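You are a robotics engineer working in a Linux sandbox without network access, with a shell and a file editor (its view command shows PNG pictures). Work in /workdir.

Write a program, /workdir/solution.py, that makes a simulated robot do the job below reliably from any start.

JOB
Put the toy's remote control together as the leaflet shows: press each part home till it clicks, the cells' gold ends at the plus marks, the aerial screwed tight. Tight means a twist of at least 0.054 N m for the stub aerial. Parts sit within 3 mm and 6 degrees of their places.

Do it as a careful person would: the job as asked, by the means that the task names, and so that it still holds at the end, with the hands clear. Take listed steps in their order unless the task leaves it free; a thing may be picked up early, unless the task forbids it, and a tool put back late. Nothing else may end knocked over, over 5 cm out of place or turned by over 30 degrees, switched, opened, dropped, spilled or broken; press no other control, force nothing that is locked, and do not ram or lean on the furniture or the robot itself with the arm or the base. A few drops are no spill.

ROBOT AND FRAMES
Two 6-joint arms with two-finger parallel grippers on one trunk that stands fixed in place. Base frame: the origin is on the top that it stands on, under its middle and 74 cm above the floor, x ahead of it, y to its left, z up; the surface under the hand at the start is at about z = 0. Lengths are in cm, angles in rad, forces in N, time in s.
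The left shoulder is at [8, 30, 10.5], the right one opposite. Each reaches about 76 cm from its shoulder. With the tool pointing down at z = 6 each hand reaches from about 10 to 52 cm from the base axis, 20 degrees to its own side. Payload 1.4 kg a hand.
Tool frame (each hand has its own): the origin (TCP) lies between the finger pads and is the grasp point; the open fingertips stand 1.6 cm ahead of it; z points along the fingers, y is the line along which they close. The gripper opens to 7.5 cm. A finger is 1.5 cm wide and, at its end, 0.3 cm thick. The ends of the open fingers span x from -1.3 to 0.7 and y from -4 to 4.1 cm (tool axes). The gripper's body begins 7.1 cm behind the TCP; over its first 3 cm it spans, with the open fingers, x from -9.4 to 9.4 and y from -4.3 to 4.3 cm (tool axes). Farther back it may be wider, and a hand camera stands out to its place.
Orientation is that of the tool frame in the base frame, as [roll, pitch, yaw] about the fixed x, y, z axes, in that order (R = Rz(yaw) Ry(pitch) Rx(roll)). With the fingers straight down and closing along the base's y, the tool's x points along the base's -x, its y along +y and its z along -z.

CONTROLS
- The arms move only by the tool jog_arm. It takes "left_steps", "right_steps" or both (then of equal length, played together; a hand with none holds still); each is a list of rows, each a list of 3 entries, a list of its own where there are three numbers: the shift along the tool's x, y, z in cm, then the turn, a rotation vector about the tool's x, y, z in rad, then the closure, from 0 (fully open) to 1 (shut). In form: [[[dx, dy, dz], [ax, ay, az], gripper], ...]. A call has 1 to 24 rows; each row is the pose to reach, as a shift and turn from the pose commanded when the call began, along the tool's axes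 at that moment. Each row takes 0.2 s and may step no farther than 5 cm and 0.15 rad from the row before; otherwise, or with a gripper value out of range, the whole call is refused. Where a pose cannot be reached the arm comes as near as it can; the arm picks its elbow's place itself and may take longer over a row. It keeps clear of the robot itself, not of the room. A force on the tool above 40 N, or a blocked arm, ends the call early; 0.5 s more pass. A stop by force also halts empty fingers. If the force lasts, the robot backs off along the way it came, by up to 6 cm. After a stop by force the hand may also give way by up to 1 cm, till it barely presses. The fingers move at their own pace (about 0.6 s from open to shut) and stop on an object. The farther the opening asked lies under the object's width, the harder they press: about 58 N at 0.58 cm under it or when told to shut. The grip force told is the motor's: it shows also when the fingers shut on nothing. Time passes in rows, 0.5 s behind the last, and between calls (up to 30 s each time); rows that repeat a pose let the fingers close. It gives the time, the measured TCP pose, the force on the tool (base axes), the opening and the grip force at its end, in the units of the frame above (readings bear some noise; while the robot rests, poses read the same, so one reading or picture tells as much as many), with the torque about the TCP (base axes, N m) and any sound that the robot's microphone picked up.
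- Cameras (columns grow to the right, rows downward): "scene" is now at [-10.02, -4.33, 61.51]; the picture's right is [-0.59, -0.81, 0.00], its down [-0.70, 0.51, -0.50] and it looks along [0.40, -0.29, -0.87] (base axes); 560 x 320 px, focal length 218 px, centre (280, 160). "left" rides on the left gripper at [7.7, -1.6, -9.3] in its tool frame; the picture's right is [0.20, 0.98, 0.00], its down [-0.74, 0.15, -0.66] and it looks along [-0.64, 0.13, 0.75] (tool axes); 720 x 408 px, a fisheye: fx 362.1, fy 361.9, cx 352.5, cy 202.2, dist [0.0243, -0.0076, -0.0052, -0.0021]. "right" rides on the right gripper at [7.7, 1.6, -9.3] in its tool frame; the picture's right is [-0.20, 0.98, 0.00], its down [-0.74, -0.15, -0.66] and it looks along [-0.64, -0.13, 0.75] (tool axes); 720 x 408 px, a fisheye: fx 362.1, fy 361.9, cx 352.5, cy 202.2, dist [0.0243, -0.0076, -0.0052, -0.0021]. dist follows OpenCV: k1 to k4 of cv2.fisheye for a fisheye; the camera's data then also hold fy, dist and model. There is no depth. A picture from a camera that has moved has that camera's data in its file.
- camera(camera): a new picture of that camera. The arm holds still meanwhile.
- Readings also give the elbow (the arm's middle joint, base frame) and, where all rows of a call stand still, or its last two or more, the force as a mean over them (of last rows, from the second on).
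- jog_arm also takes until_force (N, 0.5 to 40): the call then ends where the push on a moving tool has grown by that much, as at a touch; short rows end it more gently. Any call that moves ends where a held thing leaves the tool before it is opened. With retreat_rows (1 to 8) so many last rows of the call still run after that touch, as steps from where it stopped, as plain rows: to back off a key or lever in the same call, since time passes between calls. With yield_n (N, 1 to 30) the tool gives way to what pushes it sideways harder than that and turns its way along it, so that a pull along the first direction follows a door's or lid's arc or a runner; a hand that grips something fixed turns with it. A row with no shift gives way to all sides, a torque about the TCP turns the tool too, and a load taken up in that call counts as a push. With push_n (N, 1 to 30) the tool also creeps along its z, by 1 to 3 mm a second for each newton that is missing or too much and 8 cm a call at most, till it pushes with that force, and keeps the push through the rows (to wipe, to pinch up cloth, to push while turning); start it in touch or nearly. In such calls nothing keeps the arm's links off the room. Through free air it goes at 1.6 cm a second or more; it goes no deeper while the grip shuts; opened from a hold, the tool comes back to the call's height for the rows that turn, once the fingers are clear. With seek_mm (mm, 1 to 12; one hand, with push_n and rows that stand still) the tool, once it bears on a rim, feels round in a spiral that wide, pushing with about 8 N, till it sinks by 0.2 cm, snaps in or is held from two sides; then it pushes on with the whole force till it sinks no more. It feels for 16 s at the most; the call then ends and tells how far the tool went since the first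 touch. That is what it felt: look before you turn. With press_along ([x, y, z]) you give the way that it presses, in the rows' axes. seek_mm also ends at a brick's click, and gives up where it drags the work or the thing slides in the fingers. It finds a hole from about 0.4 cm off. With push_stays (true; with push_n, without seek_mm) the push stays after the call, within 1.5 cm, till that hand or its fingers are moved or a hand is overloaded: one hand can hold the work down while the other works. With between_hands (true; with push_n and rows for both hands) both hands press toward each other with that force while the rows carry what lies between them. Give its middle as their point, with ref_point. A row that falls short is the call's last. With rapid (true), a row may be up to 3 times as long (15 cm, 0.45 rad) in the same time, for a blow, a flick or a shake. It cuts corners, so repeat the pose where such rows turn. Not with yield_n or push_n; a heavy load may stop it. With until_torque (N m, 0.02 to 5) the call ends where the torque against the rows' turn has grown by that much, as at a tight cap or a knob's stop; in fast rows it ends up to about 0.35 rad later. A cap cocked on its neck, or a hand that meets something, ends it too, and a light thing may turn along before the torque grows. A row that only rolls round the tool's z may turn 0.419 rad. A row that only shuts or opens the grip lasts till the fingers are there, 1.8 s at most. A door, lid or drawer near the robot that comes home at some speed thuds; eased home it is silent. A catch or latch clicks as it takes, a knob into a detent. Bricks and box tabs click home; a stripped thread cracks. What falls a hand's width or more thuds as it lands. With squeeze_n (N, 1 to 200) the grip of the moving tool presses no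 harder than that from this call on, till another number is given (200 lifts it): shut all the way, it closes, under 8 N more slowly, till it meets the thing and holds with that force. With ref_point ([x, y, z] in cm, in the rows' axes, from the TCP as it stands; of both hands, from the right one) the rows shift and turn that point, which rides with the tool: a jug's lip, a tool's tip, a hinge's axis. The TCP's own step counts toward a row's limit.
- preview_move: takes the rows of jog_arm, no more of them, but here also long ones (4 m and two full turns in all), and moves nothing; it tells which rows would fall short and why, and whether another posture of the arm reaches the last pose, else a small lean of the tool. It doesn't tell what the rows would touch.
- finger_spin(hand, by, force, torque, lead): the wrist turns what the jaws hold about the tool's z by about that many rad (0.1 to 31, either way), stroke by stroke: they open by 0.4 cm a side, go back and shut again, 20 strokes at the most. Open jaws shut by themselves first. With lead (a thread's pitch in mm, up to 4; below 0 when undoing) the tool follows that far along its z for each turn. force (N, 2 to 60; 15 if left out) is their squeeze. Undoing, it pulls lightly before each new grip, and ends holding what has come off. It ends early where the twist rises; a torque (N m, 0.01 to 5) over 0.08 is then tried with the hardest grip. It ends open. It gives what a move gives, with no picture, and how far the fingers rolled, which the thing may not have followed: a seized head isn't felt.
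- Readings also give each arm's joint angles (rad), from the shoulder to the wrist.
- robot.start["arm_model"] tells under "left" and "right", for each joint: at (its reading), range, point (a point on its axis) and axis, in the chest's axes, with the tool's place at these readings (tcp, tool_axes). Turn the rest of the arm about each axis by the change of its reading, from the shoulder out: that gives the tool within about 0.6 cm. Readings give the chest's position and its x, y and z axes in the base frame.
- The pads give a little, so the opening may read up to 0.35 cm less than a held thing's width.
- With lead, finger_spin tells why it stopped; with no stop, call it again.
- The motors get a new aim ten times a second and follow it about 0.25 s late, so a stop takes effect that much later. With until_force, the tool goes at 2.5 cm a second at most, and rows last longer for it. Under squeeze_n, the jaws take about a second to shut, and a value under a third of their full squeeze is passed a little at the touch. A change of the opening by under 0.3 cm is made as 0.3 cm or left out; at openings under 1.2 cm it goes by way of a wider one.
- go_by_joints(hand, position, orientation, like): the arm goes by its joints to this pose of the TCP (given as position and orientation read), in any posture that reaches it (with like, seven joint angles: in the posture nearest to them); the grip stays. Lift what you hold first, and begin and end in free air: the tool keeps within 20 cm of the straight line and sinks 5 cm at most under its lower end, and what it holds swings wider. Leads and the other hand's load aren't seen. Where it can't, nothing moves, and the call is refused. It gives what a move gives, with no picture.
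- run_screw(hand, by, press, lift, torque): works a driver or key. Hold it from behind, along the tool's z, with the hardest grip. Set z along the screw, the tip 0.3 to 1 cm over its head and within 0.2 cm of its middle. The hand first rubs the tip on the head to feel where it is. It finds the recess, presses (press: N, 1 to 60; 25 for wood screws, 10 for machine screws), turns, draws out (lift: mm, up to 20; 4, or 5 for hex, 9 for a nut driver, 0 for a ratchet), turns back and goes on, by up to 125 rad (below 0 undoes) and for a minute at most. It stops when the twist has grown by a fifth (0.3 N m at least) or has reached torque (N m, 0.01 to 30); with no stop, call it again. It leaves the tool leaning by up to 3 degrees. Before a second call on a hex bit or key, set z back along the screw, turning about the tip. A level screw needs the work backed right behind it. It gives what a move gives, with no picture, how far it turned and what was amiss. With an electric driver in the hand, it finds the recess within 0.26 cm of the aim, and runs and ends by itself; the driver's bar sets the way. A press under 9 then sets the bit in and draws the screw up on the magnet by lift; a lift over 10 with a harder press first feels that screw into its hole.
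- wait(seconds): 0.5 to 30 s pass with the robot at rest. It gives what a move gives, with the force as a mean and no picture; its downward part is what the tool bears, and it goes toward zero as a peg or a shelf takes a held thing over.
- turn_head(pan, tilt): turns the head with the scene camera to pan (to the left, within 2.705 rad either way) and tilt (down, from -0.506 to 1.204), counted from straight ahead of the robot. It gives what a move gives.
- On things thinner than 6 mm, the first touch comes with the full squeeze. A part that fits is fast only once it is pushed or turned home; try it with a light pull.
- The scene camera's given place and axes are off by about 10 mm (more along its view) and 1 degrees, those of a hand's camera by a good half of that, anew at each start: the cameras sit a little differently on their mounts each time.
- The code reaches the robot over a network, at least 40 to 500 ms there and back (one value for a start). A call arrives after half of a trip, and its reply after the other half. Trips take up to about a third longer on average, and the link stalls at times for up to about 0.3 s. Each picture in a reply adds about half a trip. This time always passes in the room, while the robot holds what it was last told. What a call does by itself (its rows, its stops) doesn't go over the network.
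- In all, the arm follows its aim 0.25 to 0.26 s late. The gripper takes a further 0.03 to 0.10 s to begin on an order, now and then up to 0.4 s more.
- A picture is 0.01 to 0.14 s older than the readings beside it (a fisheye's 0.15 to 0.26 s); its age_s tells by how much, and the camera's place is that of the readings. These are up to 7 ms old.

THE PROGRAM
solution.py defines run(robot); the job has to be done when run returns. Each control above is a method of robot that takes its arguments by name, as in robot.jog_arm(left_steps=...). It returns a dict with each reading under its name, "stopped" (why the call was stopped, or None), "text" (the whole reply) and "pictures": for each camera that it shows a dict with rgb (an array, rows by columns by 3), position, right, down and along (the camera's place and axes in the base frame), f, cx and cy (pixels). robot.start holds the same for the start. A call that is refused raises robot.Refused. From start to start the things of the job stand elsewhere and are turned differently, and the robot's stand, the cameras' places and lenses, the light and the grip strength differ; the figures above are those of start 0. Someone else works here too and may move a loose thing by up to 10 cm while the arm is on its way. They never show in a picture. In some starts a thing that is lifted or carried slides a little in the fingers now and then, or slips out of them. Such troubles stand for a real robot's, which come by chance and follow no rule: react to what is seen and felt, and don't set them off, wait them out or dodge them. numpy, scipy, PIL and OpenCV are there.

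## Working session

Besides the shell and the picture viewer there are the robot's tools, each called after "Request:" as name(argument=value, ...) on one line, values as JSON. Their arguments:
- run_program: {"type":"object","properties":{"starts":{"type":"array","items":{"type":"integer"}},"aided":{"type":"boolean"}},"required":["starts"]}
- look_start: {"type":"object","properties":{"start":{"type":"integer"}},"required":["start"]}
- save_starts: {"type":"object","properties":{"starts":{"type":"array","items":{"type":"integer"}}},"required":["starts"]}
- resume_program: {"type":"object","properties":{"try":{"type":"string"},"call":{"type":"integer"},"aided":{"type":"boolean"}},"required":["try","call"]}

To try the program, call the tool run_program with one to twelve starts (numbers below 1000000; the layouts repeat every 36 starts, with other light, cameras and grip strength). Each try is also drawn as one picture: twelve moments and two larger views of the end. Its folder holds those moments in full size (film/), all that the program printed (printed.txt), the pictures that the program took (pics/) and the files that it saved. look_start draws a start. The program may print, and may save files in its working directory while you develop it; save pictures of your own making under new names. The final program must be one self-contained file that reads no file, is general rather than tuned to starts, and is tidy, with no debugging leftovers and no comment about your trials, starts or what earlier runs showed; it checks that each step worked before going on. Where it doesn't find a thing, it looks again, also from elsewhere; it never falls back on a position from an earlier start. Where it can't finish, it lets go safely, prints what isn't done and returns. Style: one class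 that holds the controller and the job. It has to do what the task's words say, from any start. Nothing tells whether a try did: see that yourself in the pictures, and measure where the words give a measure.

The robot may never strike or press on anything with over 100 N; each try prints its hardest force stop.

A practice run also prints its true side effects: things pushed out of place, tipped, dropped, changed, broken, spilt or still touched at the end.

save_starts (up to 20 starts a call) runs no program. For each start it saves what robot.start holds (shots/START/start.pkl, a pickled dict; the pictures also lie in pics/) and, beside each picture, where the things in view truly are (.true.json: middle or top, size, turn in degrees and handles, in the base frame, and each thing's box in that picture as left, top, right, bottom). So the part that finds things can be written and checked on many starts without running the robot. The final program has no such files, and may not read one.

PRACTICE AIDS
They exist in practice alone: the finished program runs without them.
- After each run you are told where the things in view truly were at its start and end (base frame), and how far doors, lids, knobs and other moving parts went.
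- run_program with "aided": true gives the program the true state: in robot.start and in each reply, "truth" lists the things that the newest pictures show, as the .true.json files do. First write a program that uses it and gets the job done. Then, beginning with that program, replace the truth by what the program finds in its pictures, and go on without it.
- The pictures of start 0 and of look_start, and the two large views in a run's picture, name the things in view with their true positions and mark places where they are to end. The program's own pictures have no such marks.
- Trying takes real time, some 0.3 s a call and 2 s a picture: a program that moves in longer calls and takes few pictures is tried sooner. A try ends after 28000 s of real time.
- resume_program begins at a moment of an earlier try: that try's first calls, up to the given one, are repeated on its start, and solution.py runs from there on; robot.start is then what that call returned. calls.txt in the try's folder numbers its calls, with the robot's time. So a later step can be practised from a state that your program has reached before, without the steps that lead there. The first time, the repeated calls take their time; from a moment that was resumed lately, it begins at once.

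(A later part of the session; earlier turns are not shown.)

```bash
cd /workdir && ls && wc -l src/*.py && cat mk.sh final.sh && cat src/j_job.py
```

```text
clean_061.py
dev
final.sh
mk.sh
pics
runs
shots
solution.py
src
src_042
src_045
src_047
src_048
src_061
src_072
src_078
start0
   229 src/a_geom.py
   228 src/b_parts.py
   237 src/c_vision.py
   208 src/d_arm.py
   263 src/e_motion.py
   318 src/f_look.py
   141 src/g_plan.py
   442 src/h_handle.py
   162 src/i_find.py
   273 src/j_job.py
  2501 total
#!/bin/sh
cd /workdir; cat src/[a-y]_*.py dev/devcls.py "$1" > solution.py; shift
[ -n "$1" ] && python -c "import base64,zlib,sys;print('\nSTATE =',[base64.b64encode(zlib.compress(open(f,'rb').read())) for f in sys.argv[1:]])" "$@" >> solution.py
python -c "import ast;ast.parse(open('solution.py').read())"
#!/bin/sh
# builds the clean solution.py from src
cd /workdir
cat src/[a-y]_*.py | grep -v '^ *self\.trace(' | python -c "
import sys,re
s=sys.stdin.read()
s=s.replace('except RuntimeError as trouble:\n                self.free_hands()','except RuntimeError:\n                self.free_hands()')
s=re.sub(r'\n{4,}','\n\n\n',s)
assert 'trace' not in s
open('solution.py','w').write(s)"
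python -c "import ast;ast.parse(open('solution.py').read())"
awk 'length>120' solution.py | wc -l; wc -l solution.py

    # ------------------------------------------------------------ the job

    def station_costs(self, poses):
        """How awkward the work would be with the case at each of the poses.

        A part may be set in with the hand either way round, but for the cell next to the aerial.
        """
        holds = [flat(x, BOARD_ROW) @ grasp(0, 2.0, yaw) for x in (4.1, -4.1) for yaw in (0, PI)]
        holds += [pose((x, CELL_ROW, 1.2), CELL_TILT * EX) @ grasp(0, 0, yaw)
                  for x, yaw in ((-2.8, 0), (-2.8, PI), (2.8, PI - 0.1), (2.8, PI + 0.1))]
        holds += [flat(STUD, BOARD_ROW) @ grasp(0, 3.4, yaw) for yaw in np.arange(-1.8, 1.9, 0.45)]
        tools = (poses[:, None] @ np.array(holds)).reshape(-1, 4, 4)
        costs = np.array([self.awkwardness(arm, tools, 2.5, self.remote()).reshape(len(poses), -1)
                          for arm in self.arms.values()])
        parts, cell = np.minimum(costs[..., 0:6:2], costs[..., 1:6:2]), costs[..., 6:8].max(2)
        turning = (costs[..., 8:] < 1.3).sum(2).max(0)
        if self.thread is not None:
            parts, turning = parts[..., 2:], 6
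        return (np.minimum(parts.min(0), 6).sum(1) + 0.3 * np.minimum(parts.max(0), 3).sum(1)
                + np.minimum(cell.min(0), 3) + 0.6 * np.maximum(6 - turning, 0) ** 1.5)

    def settle_case(self, patience):
        """Moves the case to where both hands can work on it, unless it lies level and about as well where it is."""
        self.find(self.case)
        self.station, spots = self.case.pose, []
        for poses in self.free_spots(self.case):
            if len(spots) < 9 and all(np.linalg.norm(poses[0][:2, 3] - other[0][:2, 3]) > 3.5 for other in spots):
                spots.append(poses)
        poses = np.vstack([self.case.pose[None]] + spots)
        costs = self.station_costs(poses) + 6 * (poses[:, 2, 2] < np.cos(LEVEL))
        self.trace("station", (costs[0], costs.min(), poses[costs.argmin()][:2, 3], yaw_of(poses[costs.argmin()])))
        if costs[0] > costs.min() + patience:
            better = costs < costs.min() + patience / 2
            plan = self.fetch(self.case, poses[better], self.remote(), extra=2 * costs[better])
            self.set_down(plan.arm, poses[better][plan.goal])
            self.find(self.case)
            self.station = self.case.pose

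    def seats(self, place):
        """The poses in which a part may sit on a place; a cell's gold end belongs at the plus mark."""
        if place.name != "cell":
            yaws = np.arange(0, 2 * PI - 0.01, KINDS[place.name].period or PI / 6)
            return [place.pose @ flat(0, 0, 0, yaw) for yaw in yaws]
        plus = self.plus[int(place.pose[0, 3] < 0)]
        if abs(plus) < 0.3:
            raise RuntimeError("the plus mark can't be made out")
        return [place.pose @ flat(0, 0, 0, PI * (plus < 0))]

    def demands(self, place):
        """The goals for a part that is to go on a place, what lies in the fingers' way, and how tool poses suit."""
        sweeps = {hand: self.sweep(arm) for hand, arm in self.arms.items() if place.name == "aerial"}

        def suits(arm, tools):
            yaws = np.arctan2(*-(inverse(self.case.pose) @ tools)[:, 1::-1, 0].T)
            if sweeps:
                first, last = sweeps[arm.hand]
                return abs(yaws - first) + 3 * (2.4 - first + last)
            blind = (place.name == "face cover") & ((inverse(self.case.pose) @ tools @ arm.mount)[:, 1, 3] > BOARD_ROW)
            return np.where(place.free | (abs(np.sin(yaws)) < 0.3), 6.0 * blind, np.inf)

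        tilt = pose(place.pose[:3, 3], place.tilt * EX) @ pose(-place.pose[:3, 3])
        return Rec(tilt=tilt, goals=self.case.pose @ tilt @ self.seats(place), suits=suits,
                   skip=[t for t in self.remote() if t.name != "aerial"])

    def stand_up(self, part, demands):
        """Tips a part that lies on its side over the edge of its foot till it falls upright."""
        standing = new_thing(upright(part.name))
        onward = self.place_costs(standing, demands.goals, demands.skip, demands.suits).min(0)
        onward += [hold.cost for hold in GRASPS[standing.name]]
        spots = []
        for poses in self.free_spots(part, part.pose[:2, 3])[:1] + self.free_spots(part):
            if len(spots) < 5 and all(np.linalg.norm(poses[0][:2, 3] - other[0][:2, 3]) > 5 for other in spots):
                spots.append(poses)
        poses, ways = np.vstack(spots), len(part.kind.tipped)
        further = (self.place_costs(standing, poses, [part]) + onward).min((1, 2))
        goals = (poses[:, None] @ part.kind.tipped).reshape(-1, 4, 4)
        plan = self.fetch(part, goals, extra=np.repeat(np.minimum(further, 5), ways))
        self.set_down(plan.arm, goals[plan.goal])
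        reshape(part, standing.name)
        part.pose = poses[plan.goal // ways]
        self.find(part)
        if part.name != standing.name:
            raise RuntimeError(f"the {standing.name} has fallen over again")

    def bring(self, part, place):
        """Takes a part to its place and puts it on its pins."""
        self.find(part)
        demands = self.demands(place)
        if part.name != place.name:
            self.stand_up(part, demands)
        plan = self.fetch(part, demands.goals, demands.skip, demands.suits)
        arm, seat = plan.arm, self.seats(place)[plan.goal]
        part.in_tool = part.anchor = part.in_tool @ inverse(demands.tilt @ seat) @ seat
        self.approach(arm, place, seat)
        (self.lay_on if place.entered is None else self.insert)(arm, place, seat)
        if part.name == "aerial":
            arm.held = part.holder = None
            part.seated = seat
            return
        if part.name == "cell":
            self.clear_rim(arm)
        if arm.held is not None:
            self.let_go(arm, 0.45 if part.name == "cell" else 0.7)
        part.fast = self.clicked
        part.seated = seat if part.fast or place.spot is None else shifted(seat, 0.4 * EZ)
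        self.rise(arm, 4.5)
        self.sight(self.snap(arm), self.case)

    def sits(self, part, seat):
        """Tells whether a picture shows the part in its seat."""
        shot = self.snap(self.busy)
        self.sight(shot, self.case)
        T = inverse(shot.camera) @ self.case.pose @ seat
        prior = belief(T, (0.1, 0.1, 0.05, 0.02, 0.02, 0.02))
        found = self.rate(shot, part, T, prior, (10, 6, 4, 2.5, 1.5), self.remote_in(shot))
        self.trace("seat", (part.name, round(found.quality, 2), round(found.score, 2), offset(T, found.pose)))
        return found.merit > 0.9 and np.linalg.norm(offset(T, found.pose)[:2]) < 0.25

    def fasten(self, part, place):
        """Makes a part that lies on its place sit home; if it won't, it is taken for loose again."""
        seat = max(self.seats(place), key=lambda seat: np.sum(seat[:3, :3] * part.seated[:3, :3]))
        if place.spot is not None and not self.clicked:
            if place.entered is None and part.pushes % 3:
                self.square_up()
            self.push_home(place)
        part.fast = self.clicked or part.stuck or place.spot is None and self.sits(part, seat)
        if part.fast:
            part.seated = seat
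            return
        part.pushes += 1
        if part.pushes % (3 if place.entered is None else 2) == 0:
            self.tumble(part)
        raise RuntimeError(f"the {part.name} does not sit home")

    def tighten(self, part, place):
        """Screws down the aerial, which sits on its stud."""
        if self.thread is None:
            self.thread = Rec(left=THREAD - 0.6, twists=[])
            part.seated, part.fast = shifted(place.pose, -0.2 * EZ), True
            self.put(self.case, self.case.pose)
        arm = self.busy
        if arm.closure < 1:
            arm = max(self.arms.values(), key=lambda a: np.subtract(*self.sweep(a)))
            over = [within_reach(arm, shifted(self.on_stud(self.sweep(arm)[0]), height * EZ)) for height in (8.5, 4)]
            self.set_opening(arm, 3.2)
            self.travel(arm, over[0])
            self.sight(self.snap(arm), self.case)
            self.move(arm, over[1])
            self.regrip(arm)
        self.run_down(arm)
        part.seated[2, 3] = 2.63
        twist = self.screw_tight(arm)
        self.set_opening(arm, 2.0)
        self.rise(arm, 2)
        self.set_opening(arm, 3.2)
        self.rise(arm, 7)
        if twist < 1.2 * TIGHT:
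            raise RuntimeError("the aerial is not tight")

    def fit_part(self, place):
        part = next((t for t in self.things if t.place is place), None)
        if part is None:
            spare = [t for t in self.things if t.place is None and upright(t.name) == place.name]
            part = min(spare, key=lambda t: np.inf if t.pose is None else self.beyond(self.case, t.pose[:2, 3]))
            part.place = place
        if part.seated is None:
            if self.shunned:
                self.tumble(part)
            displaced = np.linalg.norm(offset(self.station, self.case.pose)[:2]) > 3
            clear = not part.handled or part.pose is not None and self.beyond(self.case, part.pose[:2, 3]) > 2
            if clear and (displaced or len(self.shunned) in (4, 8)):
                self.settle_case(1.5 if displaced else 0.5)
            self.bring(part, place)
        if part.name == "aerial":
            self.tighten(part, place)
        elif not part.fast:
            self.fasten(part, place)

    def press_again(self, places, count):
        """Presses at one place after the other, using up the list, till that many parts are latched."""
        while places and self.latched < count:
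            self.clicked = False
            self.push_home(places.pop())
        if self.latched < count:
            print("A part has come loose and does not click home again.")
            self.latched = count

    def secure(self, fitted):
        """Sees to it that each part with a latch has clicked once more than it has popped loose.

        The sound does not tell which part it was, so those that no cover hides are tried, covers first.
        """
        places = [place for place in fitted if place.spot is not None]
        covers = [place for place in places if place.name.endswith("cover")]
        bare = [place for place in places
                if place.pose[2, 3] > 3 or all(cover.pose[1, 3] * place.pose[1, 3] < 0 for cover in covers)]
        self.attempt(self.press_again, 2 * (bare + covers), len(places))

    def free_hands(self):
        """Puts down what a hand still holds, and lifts the hands."""
        for arm in self.arms.values():
            part = arm.held
            if part is not None and self.empty(arm):
                self.let_go(arm, 2.5)
                self.put(part, flat(*part.pose[:2, 3], part.kind.stand, yaw_of(part.pose)))
                part.trust = 0.0
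            elif part is not None and self.sticks(arm):
                self.leave_stuck(arm)
            elif part is not None:
                self.rise(arm, 3)
                self.put_aside(arm)
            elif 0.2 < self.opening(arm) and arm.closure == 1:
                self.set_opening(arm, self.opening(arm) + 0.7)
            if self.tool(arm)[2, 3] < 12:
                self.rise(arm, 13 - self.tool(arm)[2, 3])

    def put_aside(self, arm):
        part = arm.held
        for poses in self.free_spots(part, self.tool(arm)[:2, 3])[::3]:
            costs = self.awkwardness(arm, poses @ inverse(part.in_tool), self.opening(arm) + 1.2, [part])
            if costs.min() < 2:
                return self.set_down(arm, poses[costs.argmin()])
        raise RuntimeError(f"there is no room for the {part.name}")

    def attempt(self, step, *arguments):
        """Does a step; where it goes wrong, frees the hands, looks for the case again and begins anew."""
        self.shunned = []
        for failures in range(12):
            try:
                if failures:
                    self.free_hands()
                    if self.tuned():
                        self.find(self.case)
                return step(*arguments)
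            except TROUBLES as trouble:
                self.trace("TROUBLE", trouble)
                self.shunned.append((self.busy.hand, self.tool(self.busy)))
                last = trouble
        raise last

    def stand_back(self):
        """Ends with empty, lifted hands. A part that can't be put aside is lowered and let go where it is."""
        for in_place in (False, False, True):
            try:
                for arm in self.arms.values():
                    if in_place and arm.held is not None:
                        self.touch(arm, rows=24)
                        self.let_go(arm)
                return self.free_hands()
            except TROUBLES as trouble:
                last = trouble
        print(f"The hands are not clear because {last}.")

    def work(self):
        done = 0
        try:
            for arm in self.arms.values():
                self.attempt(self.calibrate_camera, arm)
            self.attempt(self.survey)
            self.attempt(self.take_stock)
            self.attempt(self.settle_case, 1.5)
            for place in PLACES:
                self.attempt(self.fit_part, place)
                done += 1
                self.secure(PLACES[:done])
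        except TROUBLES as trouble:
            print(f"Stopped because {trouble}. Not done: " + ", ".join(place.name for place in PLACES[done:]))
        self.stand_back()


def run(robot):
    Assembler(robot).work()
```

```bash
cd /workdir && cat src/h_handle.py
```

```text
    # ------------------------------------------------------------ picking and placing

    def aim(self, arm, point, **view):
        """Points a hand's camera at a spot, with the fingers out of the way; tells whether that could be done."""
        if arm.closure > 0.8 and arm.held is None:
            self.set_opening(arm, 3)
        tool = self.vantage(arm, point, **view)
        if tool is None:
            return False
        try:
            self.travel(arm, tool)
        except RuntimeError:
            return False
        return True

    def touch(self, arm, force=2.5, rows=6):
        """Creeps straight down till the tool bears with that force."""
        self.case.group = None
        for push in (force, force + 1):
            self.jog(arm, [np.zeros(6)] * rows, True, push_n=push, press_along=(-self.tool(arm)[2, :3]).tolist())
            if self.reading[arm.hand + "_ft_force"][2] > 0.8 * force:
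                break

    def bear(self, arm, start, end, turn=0.0):
        """Takes the downward force at the fingertips from start to end, and turns them clockwise about the upright.

        Each joint is aimed as far beyond its place as the force will bend it, so that the push stays straight.
        """
        self.case.group, tool = None, self.tool(arm)
        tips = pose(carry(tool, (0.05, 0, TIP)))
        shares = np.r_[np.linspace(0, 1, max(5, int(turn / 0.125) + 2)), 1, 1]
        turns = np.array([flat(0, 0, 0, -turn * share) for share in shares])
        joints = backward(arm, tips @ turns @ inverse(tips) @ tool)
        joints -= [(start + share * (end - start)) * jacobian(arm, posture, tips[:3, 3])[2] / STIFFNESS
                   for share, posture in zip(shares, joints)]
        poses = forward(arm, joints - arm.bias)
        return self.jog(arm, [offset(poses[0], row) for row in poses[1:]], True)

    def press(self, arm, forces, lowest=-np.inf):
        """Presses harder and harder on what the tool touches, and eases off again.

        It ends at a click, or where the fingertips sink below the lowest height in the case, having slid off.
        """
        load = 0
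        for force in forces:
            load = force if self.bear(arm, load, force) else 0
            if self.clicked or not load or self.lowest_tip(arm, self.case.pose) + GIVE * load < lowest:
                break
        if load:
            self.bear(arm, load, 0)

    def lowest_tip(self, arm, frame=np.eye(4)):
        corners = [(x, side * (self.opening(arm) / 2 + 0.15), TIP) for x in (-0.3, 0.7) for side in (1, -1)]
        return carry(inverse(frame) @ self.tool(arm), corners)[:, 2].min()

    def sight(self, shot, thing):
        """Finds a thing anew, keeping the turn that the plan counts on."""
        before = thing.pose
        if self.locate(shot, thing, anywhere=True) is None:
            raise RuntimeError(f"the {thing.name} is not where it was")
        turn = yaw_of(thing.pose) - yaw_of(before)
        period = thing.kind.period
        self.put(thing, thing.pose @ flat(0, 0, 0, (wrap(turn, period) if period else 0) - turn))

    def pick(self, thing, plan):
        """Takes a thing. A touch on the ground beside it tells how far along the line of sight it lies."""
        arm, hold = plan.arm, plan.hold
        self.set_opening(arm, plan.opening)
        support = self.support(thing, thing.pose[:2, 3])
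        back, feels = not support.raised, hold.feels and support.firm
        self.travel(arm, withdrawn(thing.pose @ plan.approach, thing.kind.lift, back))
        planned = thing.pose
        for height in (2.2, 0.2 if feels else 0.0):
            shot = self.snap(arm)
            self.sight(shot, thing)
            if np.linalg.norm(offset(planned, thing.pose) * (1, 1, 0, 0, 0, 6)) > 2.5:
                raise RuntimeError(f"the {thing.name} has been moved")
            self.move(arm, withdrawn(thing.pose @ plan.approach, height, back), within=0.15)
        if feels:
            self.touch(arm)
            higher = self.lowest_tip(arm) - hold.ground - thing.pose[2, 3]
            self.trace("floor", higher)
            if higher > 1.1:
                raise RuntimeError(f"the fingers met something beside the {thing.name}")
            sight = thing.pose[:3, 3] - shot.camera[:3, 3]
            self.put(thing, shifted(thing.pose, sight * higher / min(sight[2], -3)))
            self.move(arm, thing.pose @ plan.approach, within=0.15)
        thing.handled = True
        self.grip(arm, GRIP)
        in_tool = inverse(self.tool(arm)) @ thing.pose
        self.trace("hold", offset(inverse(hold.tool), in_tool))
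        if abs(arm.span - hold.width + 0.1) > min(0.35, hold.width / 2):
            raise RuntimeError(f"the grip on the {thing.name} failed")
        ideal = inverse(hold.tool)
        slip = np.r_[(in_tool - ideal)[:3, 3], rotvec(in_tool[:3, :3] @ ideal[:3, :3].T)] * (1, 0, 1, 0, 1, 0)
        arm.held, thing.holder, thing.group = thing, arm.hand, None
        thing.in_tool = thing.anchor = pose(ideal[:3, 3] + slip[:3], rotation(slip[3:]) @ ideal[:3, :3])
        self.clicked = False
        if thing.astray and self.sticks(arm):
            self.leave_stuck(arm)
            raise RuntimeError(f"the {thing.name} sticks in the case")
        thing.astray = False
        self.rise(arm, 4.5, back)

    def sticks(self, arm):
        """Pulls lightly at the part in the fingers; if the case comes along, lowers both again."""
        start = self.tool(arm)
        spot = carry(inverse(self.case.pose) @ start, arm.held.in_tool[:3, 3])
        if arm.held is self.case or self.beyond(self.case, carry(self.case.pose, spot)) > 0 or spot[2] > 4.5:
            return False
        self.move(arm, shifted(start, 1.3 * EZ), within=0.2)
        shot = self.masked(self.snap(arm), self.case)
        along, behind = inverse(start @ arm.mount) @ self.case.pose, inverse(shot.camera) @ self.case.pose
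        fits = [self.rate(shot, self.case, T, belief(T, [0.5] * 3 + [0.08] * 3), (10, 6, 4, 2.5, 1.5))
                for T in (along, behind)]
        best = max(fits, key=lambda result: result.quality)
        gone = carry(inverse(best.pose) @ along, spot)[2] - spot[2]
        self.trace("pull", (round(gone, 2), [round(result.quality, 2) for result in fits]))
        if best.quality < 0.45 or gone > 0.6:
            return False
        self.move(arm, start, within=0.4)
        return True

    def leave_stuck(self, arm):
        part = arm.held
        self.let_go(arm, 0.45)
        part.seated, part.stuck = inverse(self.case.pose) @ part.pose, True
        reshape(part, upright(part.name))

    def set_down(self, arm, goal):
        """Sets the part in the fingers on the table."""
        part = arm.held
        tool = goal @ inverse(part.in_tool)
        self.travel(arm, shifted(tool, 4.5 * EZ))
        self.move(arm, shifted(tool, 0.7 * EZ))
        self.touch(arm)
        self.let_go(arm, 1.2)
        self.rise(arm, part.kind.lift)

    def check_held(self, shot, carried):
        """Measures how the part sits in the fingers; one that has been carried may have slid.

        A long part fits well even then, so it is sought more widely for as long as it stands out from the case. A true
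        slide shows as a shift in the picture; a fit that differs in depth alone is a false one.
        """
        part = shot.arm.held
        result = self.measure_held(shot)
        long, high = part.kind.high[0] > 2, self.height(shot.arm, np.eye(4)) > 4.5
        if long and high or (long or carried) and result.merit < 1.2:
            wider = self.measure_held(shot, True)
            sight, slide = unit(result.pose[:3, 3]), (wider.pose - result.pose)[:3, 3]
            shows = abs(sight @ slide) < 1.5 * np.linalg.norm(np.cross(sight, slide)) + 0.2
            if shows and wider.merit > result.merit + 0.15 and wider.quality > 0.55:
                result, part.anchor = wider, shot.arm.mount @ wider.pose
        part.in_tool = shot.arm.mount @ result.pose

    def compare(self, arm, seat, carried=False):
        """How far the part in the fingers is from a pose in the case's frame, by one picture of both."""
        shot = self.snap(arm)
        if self.locate(shot, self.case, anywhere=True) is None:
            raise RuntimeError("the case is not where it was")
        self.check_held(shot, carried)
        miss = offset(self.case.pose @ seat, self.tool(arm) @ arm.held.in_tool)
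        self.trace("miss", miss)
        return miss

    def stroke(self, arm, goal, lift=1.6, aside=(0, 0)):
        """Lifts the tool and lowers it to the goal, from that far aside.

        The joints' friction acts alike in every stroke, so it cancels.
        """
        start = self.tool(arm)
        top = pose((*goal[:2, 3] + aside, max(goal[2, 3] + lift, start[2, 3])), goal[:3, :3])
        raised = pose((*start[:2, 3], top[2, 3]), start[:3, :3])
        poses = np.vstack([[start], glide(start, raised, 2), glide(raised, top, 3), glide(top, goal, 6), [goal]])
        joints = backward(arm, poses)
        if leeway(arm, joints).min() < -0.01:
            raise RuntimeError("a pose is out of reach")
        poses = forward(arm, joints - arm.bias)
        self.jog(arm, [offset(poses[0], row) for row in poses[1:]], True)

    def steer(self, arm, seat, tolerance, tries):
        """Brings the part in the fingers to a pose in the case's frame."""
        for _ in range(tries):
            (self.move if tolerance > 0.3 else self.stroke)(arm, self.case.pose @ seat @ inverse(arm.held.in_tool))
            if self.off_by(arm.held, self.compare(arm, seat, True)) < tolerance:
                return

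    def off_by(self, part, miss):
        return np.hypot(miss[0], abs(miss[1]) + part.kind.high[0] * abs(miss[5]))

    def learn_depth(self, arm, excess):
        """The part bore on something that much earlier than expected: it lies farther along the line of sight."""
        part = arm.held
        sight = part.in_tool[:3, 3] - arm.mount[:3, 3]
        part.in_tool = part.anchor = shifted(part.in_tool, sight * excess / -(self.tool(arm)[2, :3] @ sight))

    def height(self, arm, seat):
        """How far the part in the fingers is above its seat, by the last picture and the readings since."""
        return offset(self.case.pose @ seat, self.tool(arm) @ arm.held.in_tool)[2]

    def approach(self, arm, place, seat):
        """Brings the part in the fingers to just above its place."""
        above = shifted(seat, (0, 1.5 * (place.name == "face cover"), 4.5))
        for _ in range(3):
            self.travel(arm, self.case.pose @ above @ inverse(arm.held.in_tool))
            if np.linalg.norm(self.compare(arm, above, True)[:2]) < 2:
                break
        self.steer(arm, shifted(seat, (place.rim + 1.4) * EZ), 0.5, 3)
        self.steer(arm, shifted(seat, (place.rim + 0.35) * EZ), 0.12, 3)

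    def tap(self, arm, seat, shift, aside=(0, 0)):
        """Sets the part in the fingers lightly on the case, that far from its seat, and tells where it has landed."""
        self.stroke(arm, self.case.pose @ seat @ pose(shift) @ inverse(arm.held.in_tool), aside=aside)
        self.touch(arm, 3.5)
        return self.compare(arm, seat)

    def insert(self, arm, place, seat):
        """Taps the part on its place till it sinks onto its pins, and presses it.

        The picture tells little of a small part's depth; its landings beside the pins do. A part that lands on the
        same spot wherever it is aimed is led there by its pins.
        """
        part, small = arm.held, arm.held.kind.high[0] < 2
        spots = lattice(np.eye(3), (0.4, 0.4, 0), (16, 16, 0))
        odds = (1 + (spots ** 2).sum(1) / 0.15 ** 2) ** -2.5
        if place.spot is None:
            beside = 0.45 * part.in_tool[1, :3] * (1, 1, 0) + (place.rim - 0.2) * EZ
            self.learn_depth(arm, np.clip(self.tap(arm, seat, beside)[2] - place.rim, -0.3, 0.6))
        level, taps, doubted = place.rim - 0.2, [], not small
        while len(taps) < 12:
            aim = spots[(np.exp(-((spots[:, None] - spots) ** 2).sum(2) / 0.1 ** 2) @ odds).argmax()]
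            miss = self.tap(arm, seat, aim + min(level, place.rim) * EZ)
            level = miss[2]
            taps.append((aim[:2], miss[:2]))
            aims, landings = np.linalg.norm(np.ptp(taps[-4:], axis=0), axis=1)
            if len(taps) > 3 and aims > 0.2 and landings < 0.1:
                self.learn_depth(arm, level - place.entered + 0.15)
                level = place.entered - 0.15
            if not self.clicked and (level < place.entered or np.linalg.norm(miss[:2] - aim[:2]) < 0.1):
                self.press(arm, place.pushes[:1 if len(taps) < 4 or np.linalg.norm(miss[:2]) > 0.15 else 3])
                sunk = self.height(arm, seat) < place.entered
                if not (self.clicked or sunk or part.name == "aerial"):
                    level = self.compare(arm, seat)[2]
                    sunk = level < place.entered
                if sunk and not self.clicked:
                    self.press(arm, place.pushes[1:])
                    if self.sticks(arm) if part.name == "aerial" else doubted or place.spot is None:
                        return
                    doubted = True
                    if not (self.clicked or part.name == "aerial"):
                        level = self.compare(arm, seat)[2]
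            if self.clicked:
                return
            for spot, share in ((miss, 0.75), (aim, 0.3)):
                odds *= 1 - share * np.exp(-(((spots[:, :2] - spot[:2]) ** 2).sum(1) / 0.11 ** 2) ** 2)
            if small:
                excess = np.clip(0.7 * (level - place.rim), -0.1 - 0.25 * (level < place.entered), 0.3)
                self.learn_depth(arm, excess)
                level -= excess
        raise RuntimeError(f"the {part.name} does not go onto its pins")

    def lay_on(self, arm, place, seat):
        """Lays the battery cover over its pins, as deep as the face cover lets the fingers go, and drops it on them.

        It comes down at a slant and meets the face cover's side, which sets it straight.
        """
        part, height = arm.held, place.rim
        for tries in range(14):
            inward = -0.15 if height > place.rim + 0.45 else 0.15
            miss = self.tap(arm, seat, (0, inward, place.rim) @ seat[:3, :3], -0.8 * self.case.pose[:2, 1])
            height = miss[2]
            if height < place.rim + 0.2 + 0.02 * tries and self.off_by(part, miss) < 0.08 + 0.01 * tries:
                return self.drop(arm)
        raise RuntimeError("the battery cover does not go onto its pins")

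    def drop(self, arm):
        """Opens the fingers a little. A part that stays on top of its pins would topple, so it is gripped again."""
        part = arm.held
        self.let_go(arm, 0.45)
        shot = self.snap(arm)
        guesses = [inverse(shot.camera) @ shifted(part.pose, -depth * EZ) for depth in (0, 0.5)]
        fits = [self.rate(shot, part, T, belief(T, (0.02, 0.05, 0.3, 0.01, 0.01, 0.005)), others=self.remote_in(shot))
                for T in guesses]
        sunk = -offset(guesses[0], max(fits, key=lambda result: result.merit).pose)[2]
        self.trace("drop", round(sunk, 2))
        if sunk < 0.3:
            self.grip(arm, GRIP)
            if arm.span > 0.5:
                arm.held, part.holder = part, arm.hand
                raise RuntimeError(f"the {part.name} has not dropped onto its pins")

    def clear_rim(self, arm):
        """Lifts the fingertips over the case's rim, since they would jam in it if they opened there."""
        lack = RIM + 0.25 - self.lowest_tip(arm, self.case.pose)
        if lack > 0.1:
            self.move(arm, shifted(self.tool(arm), lack * EZ), within=0.1)

    def let_go(self, arm, extra=0.7):
        part = arm.held
        self.put(part, self.tool(arm) @ part.in_tool)
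        opening = min(self.opening(arm) + extra, 7.5)
        for _ in range(3):
            if self.set_opening(arm, opening) and self.opening(arm) > opening - 0.3:
                break
        arm.held = part.holder = part.group = None

    # ------------------------------------------------------------ working with shut fingertips

    def harmless(self, place=None):
        """The things of the remote that the fingertips may come near: the low ones and the one on that place."""
        return [t for t in self.remote() if t.place is place or t.name not in ("aerial", "knob", "switch")]

    def hover(self, tools, extra, skip, gap=0.0):
        """Brings the fingertips over the handiest of some tool poses in the case's frame; gives the arm and pose."""
        costs = np.add([self.awkwardness(arm, self.case.pose @ tools, gap, skip) for arm in self.arms.values()], extra)
        if not np.isfinite(np.min(costs)):
            raise RuntimeError("no hand gets there")
        hand, way = np.unravel_index(np.argmin(costs), np.shape(costs))
        arm = self.arms[HANDS[hand]]
        self.set_opening(arm, gap)
        self.travel(arm, shifted(self.case.pose @ tools[way], 4.5 * EZ))
        self.sight(self.snap(arm), self.case)
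        self.move(arm, shifted(self.case.pose @ tools[way], 2.2 * EZ))
        return arm, tools[way]

    def push_home(self, place):
        """Presses a part that lies on its place."""
        yaws = np.add.outer((0, PI), (0, 0.2, -0.2)).ravel() if place.gap else ROUND
        ways = np.array([(yaw, pitch) for yaw in yaws for pitch in (0, 0.15, -0.15, 0.35, -0.35)])
        tools = np.array([flat(*place.spot) @ poke(*way) for way in ways])
        arm, tool = self.hover(tools, abs(np.sin(ways)) @ (2, 5), self.harmless(place), place.gap)
        for tries in range(6):
            self.stroke(arm, shifted(self.case.pose @ tool, 0.9 * EZ), 1.2)
            self.sight(self.snap(arm), self.case)
            miss = offset(self.case.pose @ tool, self.tool(arm))
            self.trace("tips", miss)
            if np.linalg.norm(miss[:2]) < 0.12 + 0.02 * tries:
                break
        self.touch(arm)
        self.press(arm, PUSHES, place.spot[2] - 0.3)
        self.rise(arm, 4.5)

    def shove(self, spot, heading):
        """Sweeps the fingertips level up to a spot of the remote's outline, which pushes in what stands out there."""
        ways = np.array([(yaw, back, side) for yaw in (PI, PI / 2, -PI / 2) for back in (0, 0.2, 0.4, 0.6)
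                         for side in (0, 0.25, -0.25, 0.5, -0.5)])
        tools = np.array([flat(*spot, heading) @ pose(-1.6 * EX, -back * EY) @ pose(turn=side * EX) @ poke(yaw, 0)
                          for yaw, back, side in ways])
        ahead, skip = rotation(heading * EZ)[:, 0], self.harmless()
        ends = [self.awkwardness(arm, self.case.pose @ shifted(tools, 1.85 * ahead), 0.0, skip)
                for arm in self.arms.values()]
        arm, tool = self.hover(tools, ends + abs(ways[:, 1:]).sum(1), skip)
        self.sight(self.snap(arm), self.case)
        self.move(arm, self.case.pose @ tool, within=0.15)
        self.case.group = None
        self.move(arm, self.case.pose @ shifted(tool, 1.85 * ahead), 0.3)
        self.move(arm, self.case.pose @ shifted(tool, 0.5 * ahead), within=0.6)
        self.rise(arm, 4.5)

    def square_up(self):
        """Pushes the battery cover flush with the face cover's ends and side, so that it drops onto its pins.

        A side that no hand gets to is left out.
        """
        for spot, heading in (((7.5, -0.8, 2.05), PI), ((-7.5, -0.8, 2.05), 0), ((0, -3.1, 2.05), PI / 2)):
            try:
                self.shove(spot, heading)
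            except RuntimeError as trouble:
                self.trace("left out", trouble)
                self.free_hands()

    # ------------------------------------------------------------ the aerial's thread

    def on_stud(self, yaw):
        """The tool with its fingertips around the aerial's foot; at yaw 0 they flare away from the knob beside it."""
        return self.case.pose @ flat(STUD, BOARD_ROW) @ grasp(0, 3.4, yaw)

    def sweep(self, arm):
        """The first and the last yaw of the longest clockwise stroke that the arm can make on the aerial."""
        yaws = np.arange(1.8, -1.9, -0.2)
        costs = self.awkwardness(arm, np.array([self.on_stud(yaw) for yaw in yaws]), 2.0, self.remote(), 1.5)
        spans = [(yaws[a], yaws[b]) for a in range(len(yaws)) for b in range(a, min(a + 13, len(yaws)))
                 if (costs[a:b + 1] < 1.3).all()]
        return max(spans, key=lambda span: span[0] - span[1] - 0.002 * abs(sum(span)), default=(yaws[0], yaws[0]))

    def regrip(self, arm):
        """Takes the aerial's foot anew, at the beginning of a stroke."""
        yaw = self.sweep(arm)[0]
        self.set_opening(arm, 2.0)
        self.move(arm, pose((*self.tool(arm)[:2, 3], self.on_stud(yaw)[2, 3] + 1.2), self.tool(arm)[:3, :3]), within=1)
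        self.move(arm, shifted(self.on_stud(yaw), 1.2 * EZ), within=0.3)
        self.sight(self.snap(arm), self.case)
        self.move(arm, self.on_stud(yaw), within=0.15)
        self.grip(arm, GRIP)
        if abs(self.opening(arm) - 1.28) > 0.25:
            raise RuntimeError("the fingers missed the aerial")

    def twist(self, arm):
        return np.mean([self.call("wait", seconds=0.5)[arm.hand + "_torque"][2] for _ in range(8)])

    def run_down(self, arm):
        """Turns the aerial down its thread in long strokes till near the end, and reads the twist that this takes."""
        thread = self.thread
        while thread.left > 0.1:
            start, case = yaw_of(self.tool(arm)), yaw_of(self.case.pose)
            span = -yaw_of(inverse(self.on_stud(self.sweep(arm)[1])) @ self.tool(arm))
            self.bear(arm, 0, 10)
            self.bear(arm, 10, 10, min(max(span, 0.4), 2.4, thread.left + 0.1))
            turn = wrap(start - yaw_of(self.tool(arm)))
            thread.left -= turn
            if thread.left < 6 or not thread.twists:
                thread.twists.append(self.twist(arm))
            self.bear(arm, 10, 0)
            self.regrip(arm)
            dragged = wrap(case - yaw_of(self.case.pose))
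            thread.left = thread.left + dragged if dragged < 0.5 * turn + 0.1 else 0
        self.trace("free", np.round(thread.twists, 3))

    def screw_tight(self, arm):
        """Turns the aerial in short steps till it is tight, and gives the twist beyond that of the free thread.

        The hand bears down meanwhile, which keeps the case from turning along.
        """
        most, case = 0, yaw_of(self.case.pose)
        for _ in range(12):
            span = -yaw_of(inverse(self.on_stud(self.sweep(arm)[1])) @ self.tool(arm))
            self.bear(arm, 0, 19)
            for _ in range(int(np.clip(span / 0.12, 3, 6))):
                self.bear(arm, 19, 19, 0.12)
                most = max(most, self.twist(arm) - np.median(self.thread.twists))
                self.trace("twist", round(most, 3))
                if most > 1.5 * TIGHT:
                    break
            self.bear(arm, 19, 0)
            if most > 1.5 * TIGHT:
                break
            self.regrip(arm)
            if wrap(case - yaw_of(self.case.pose)) > 0.3:
                break
        return most
```

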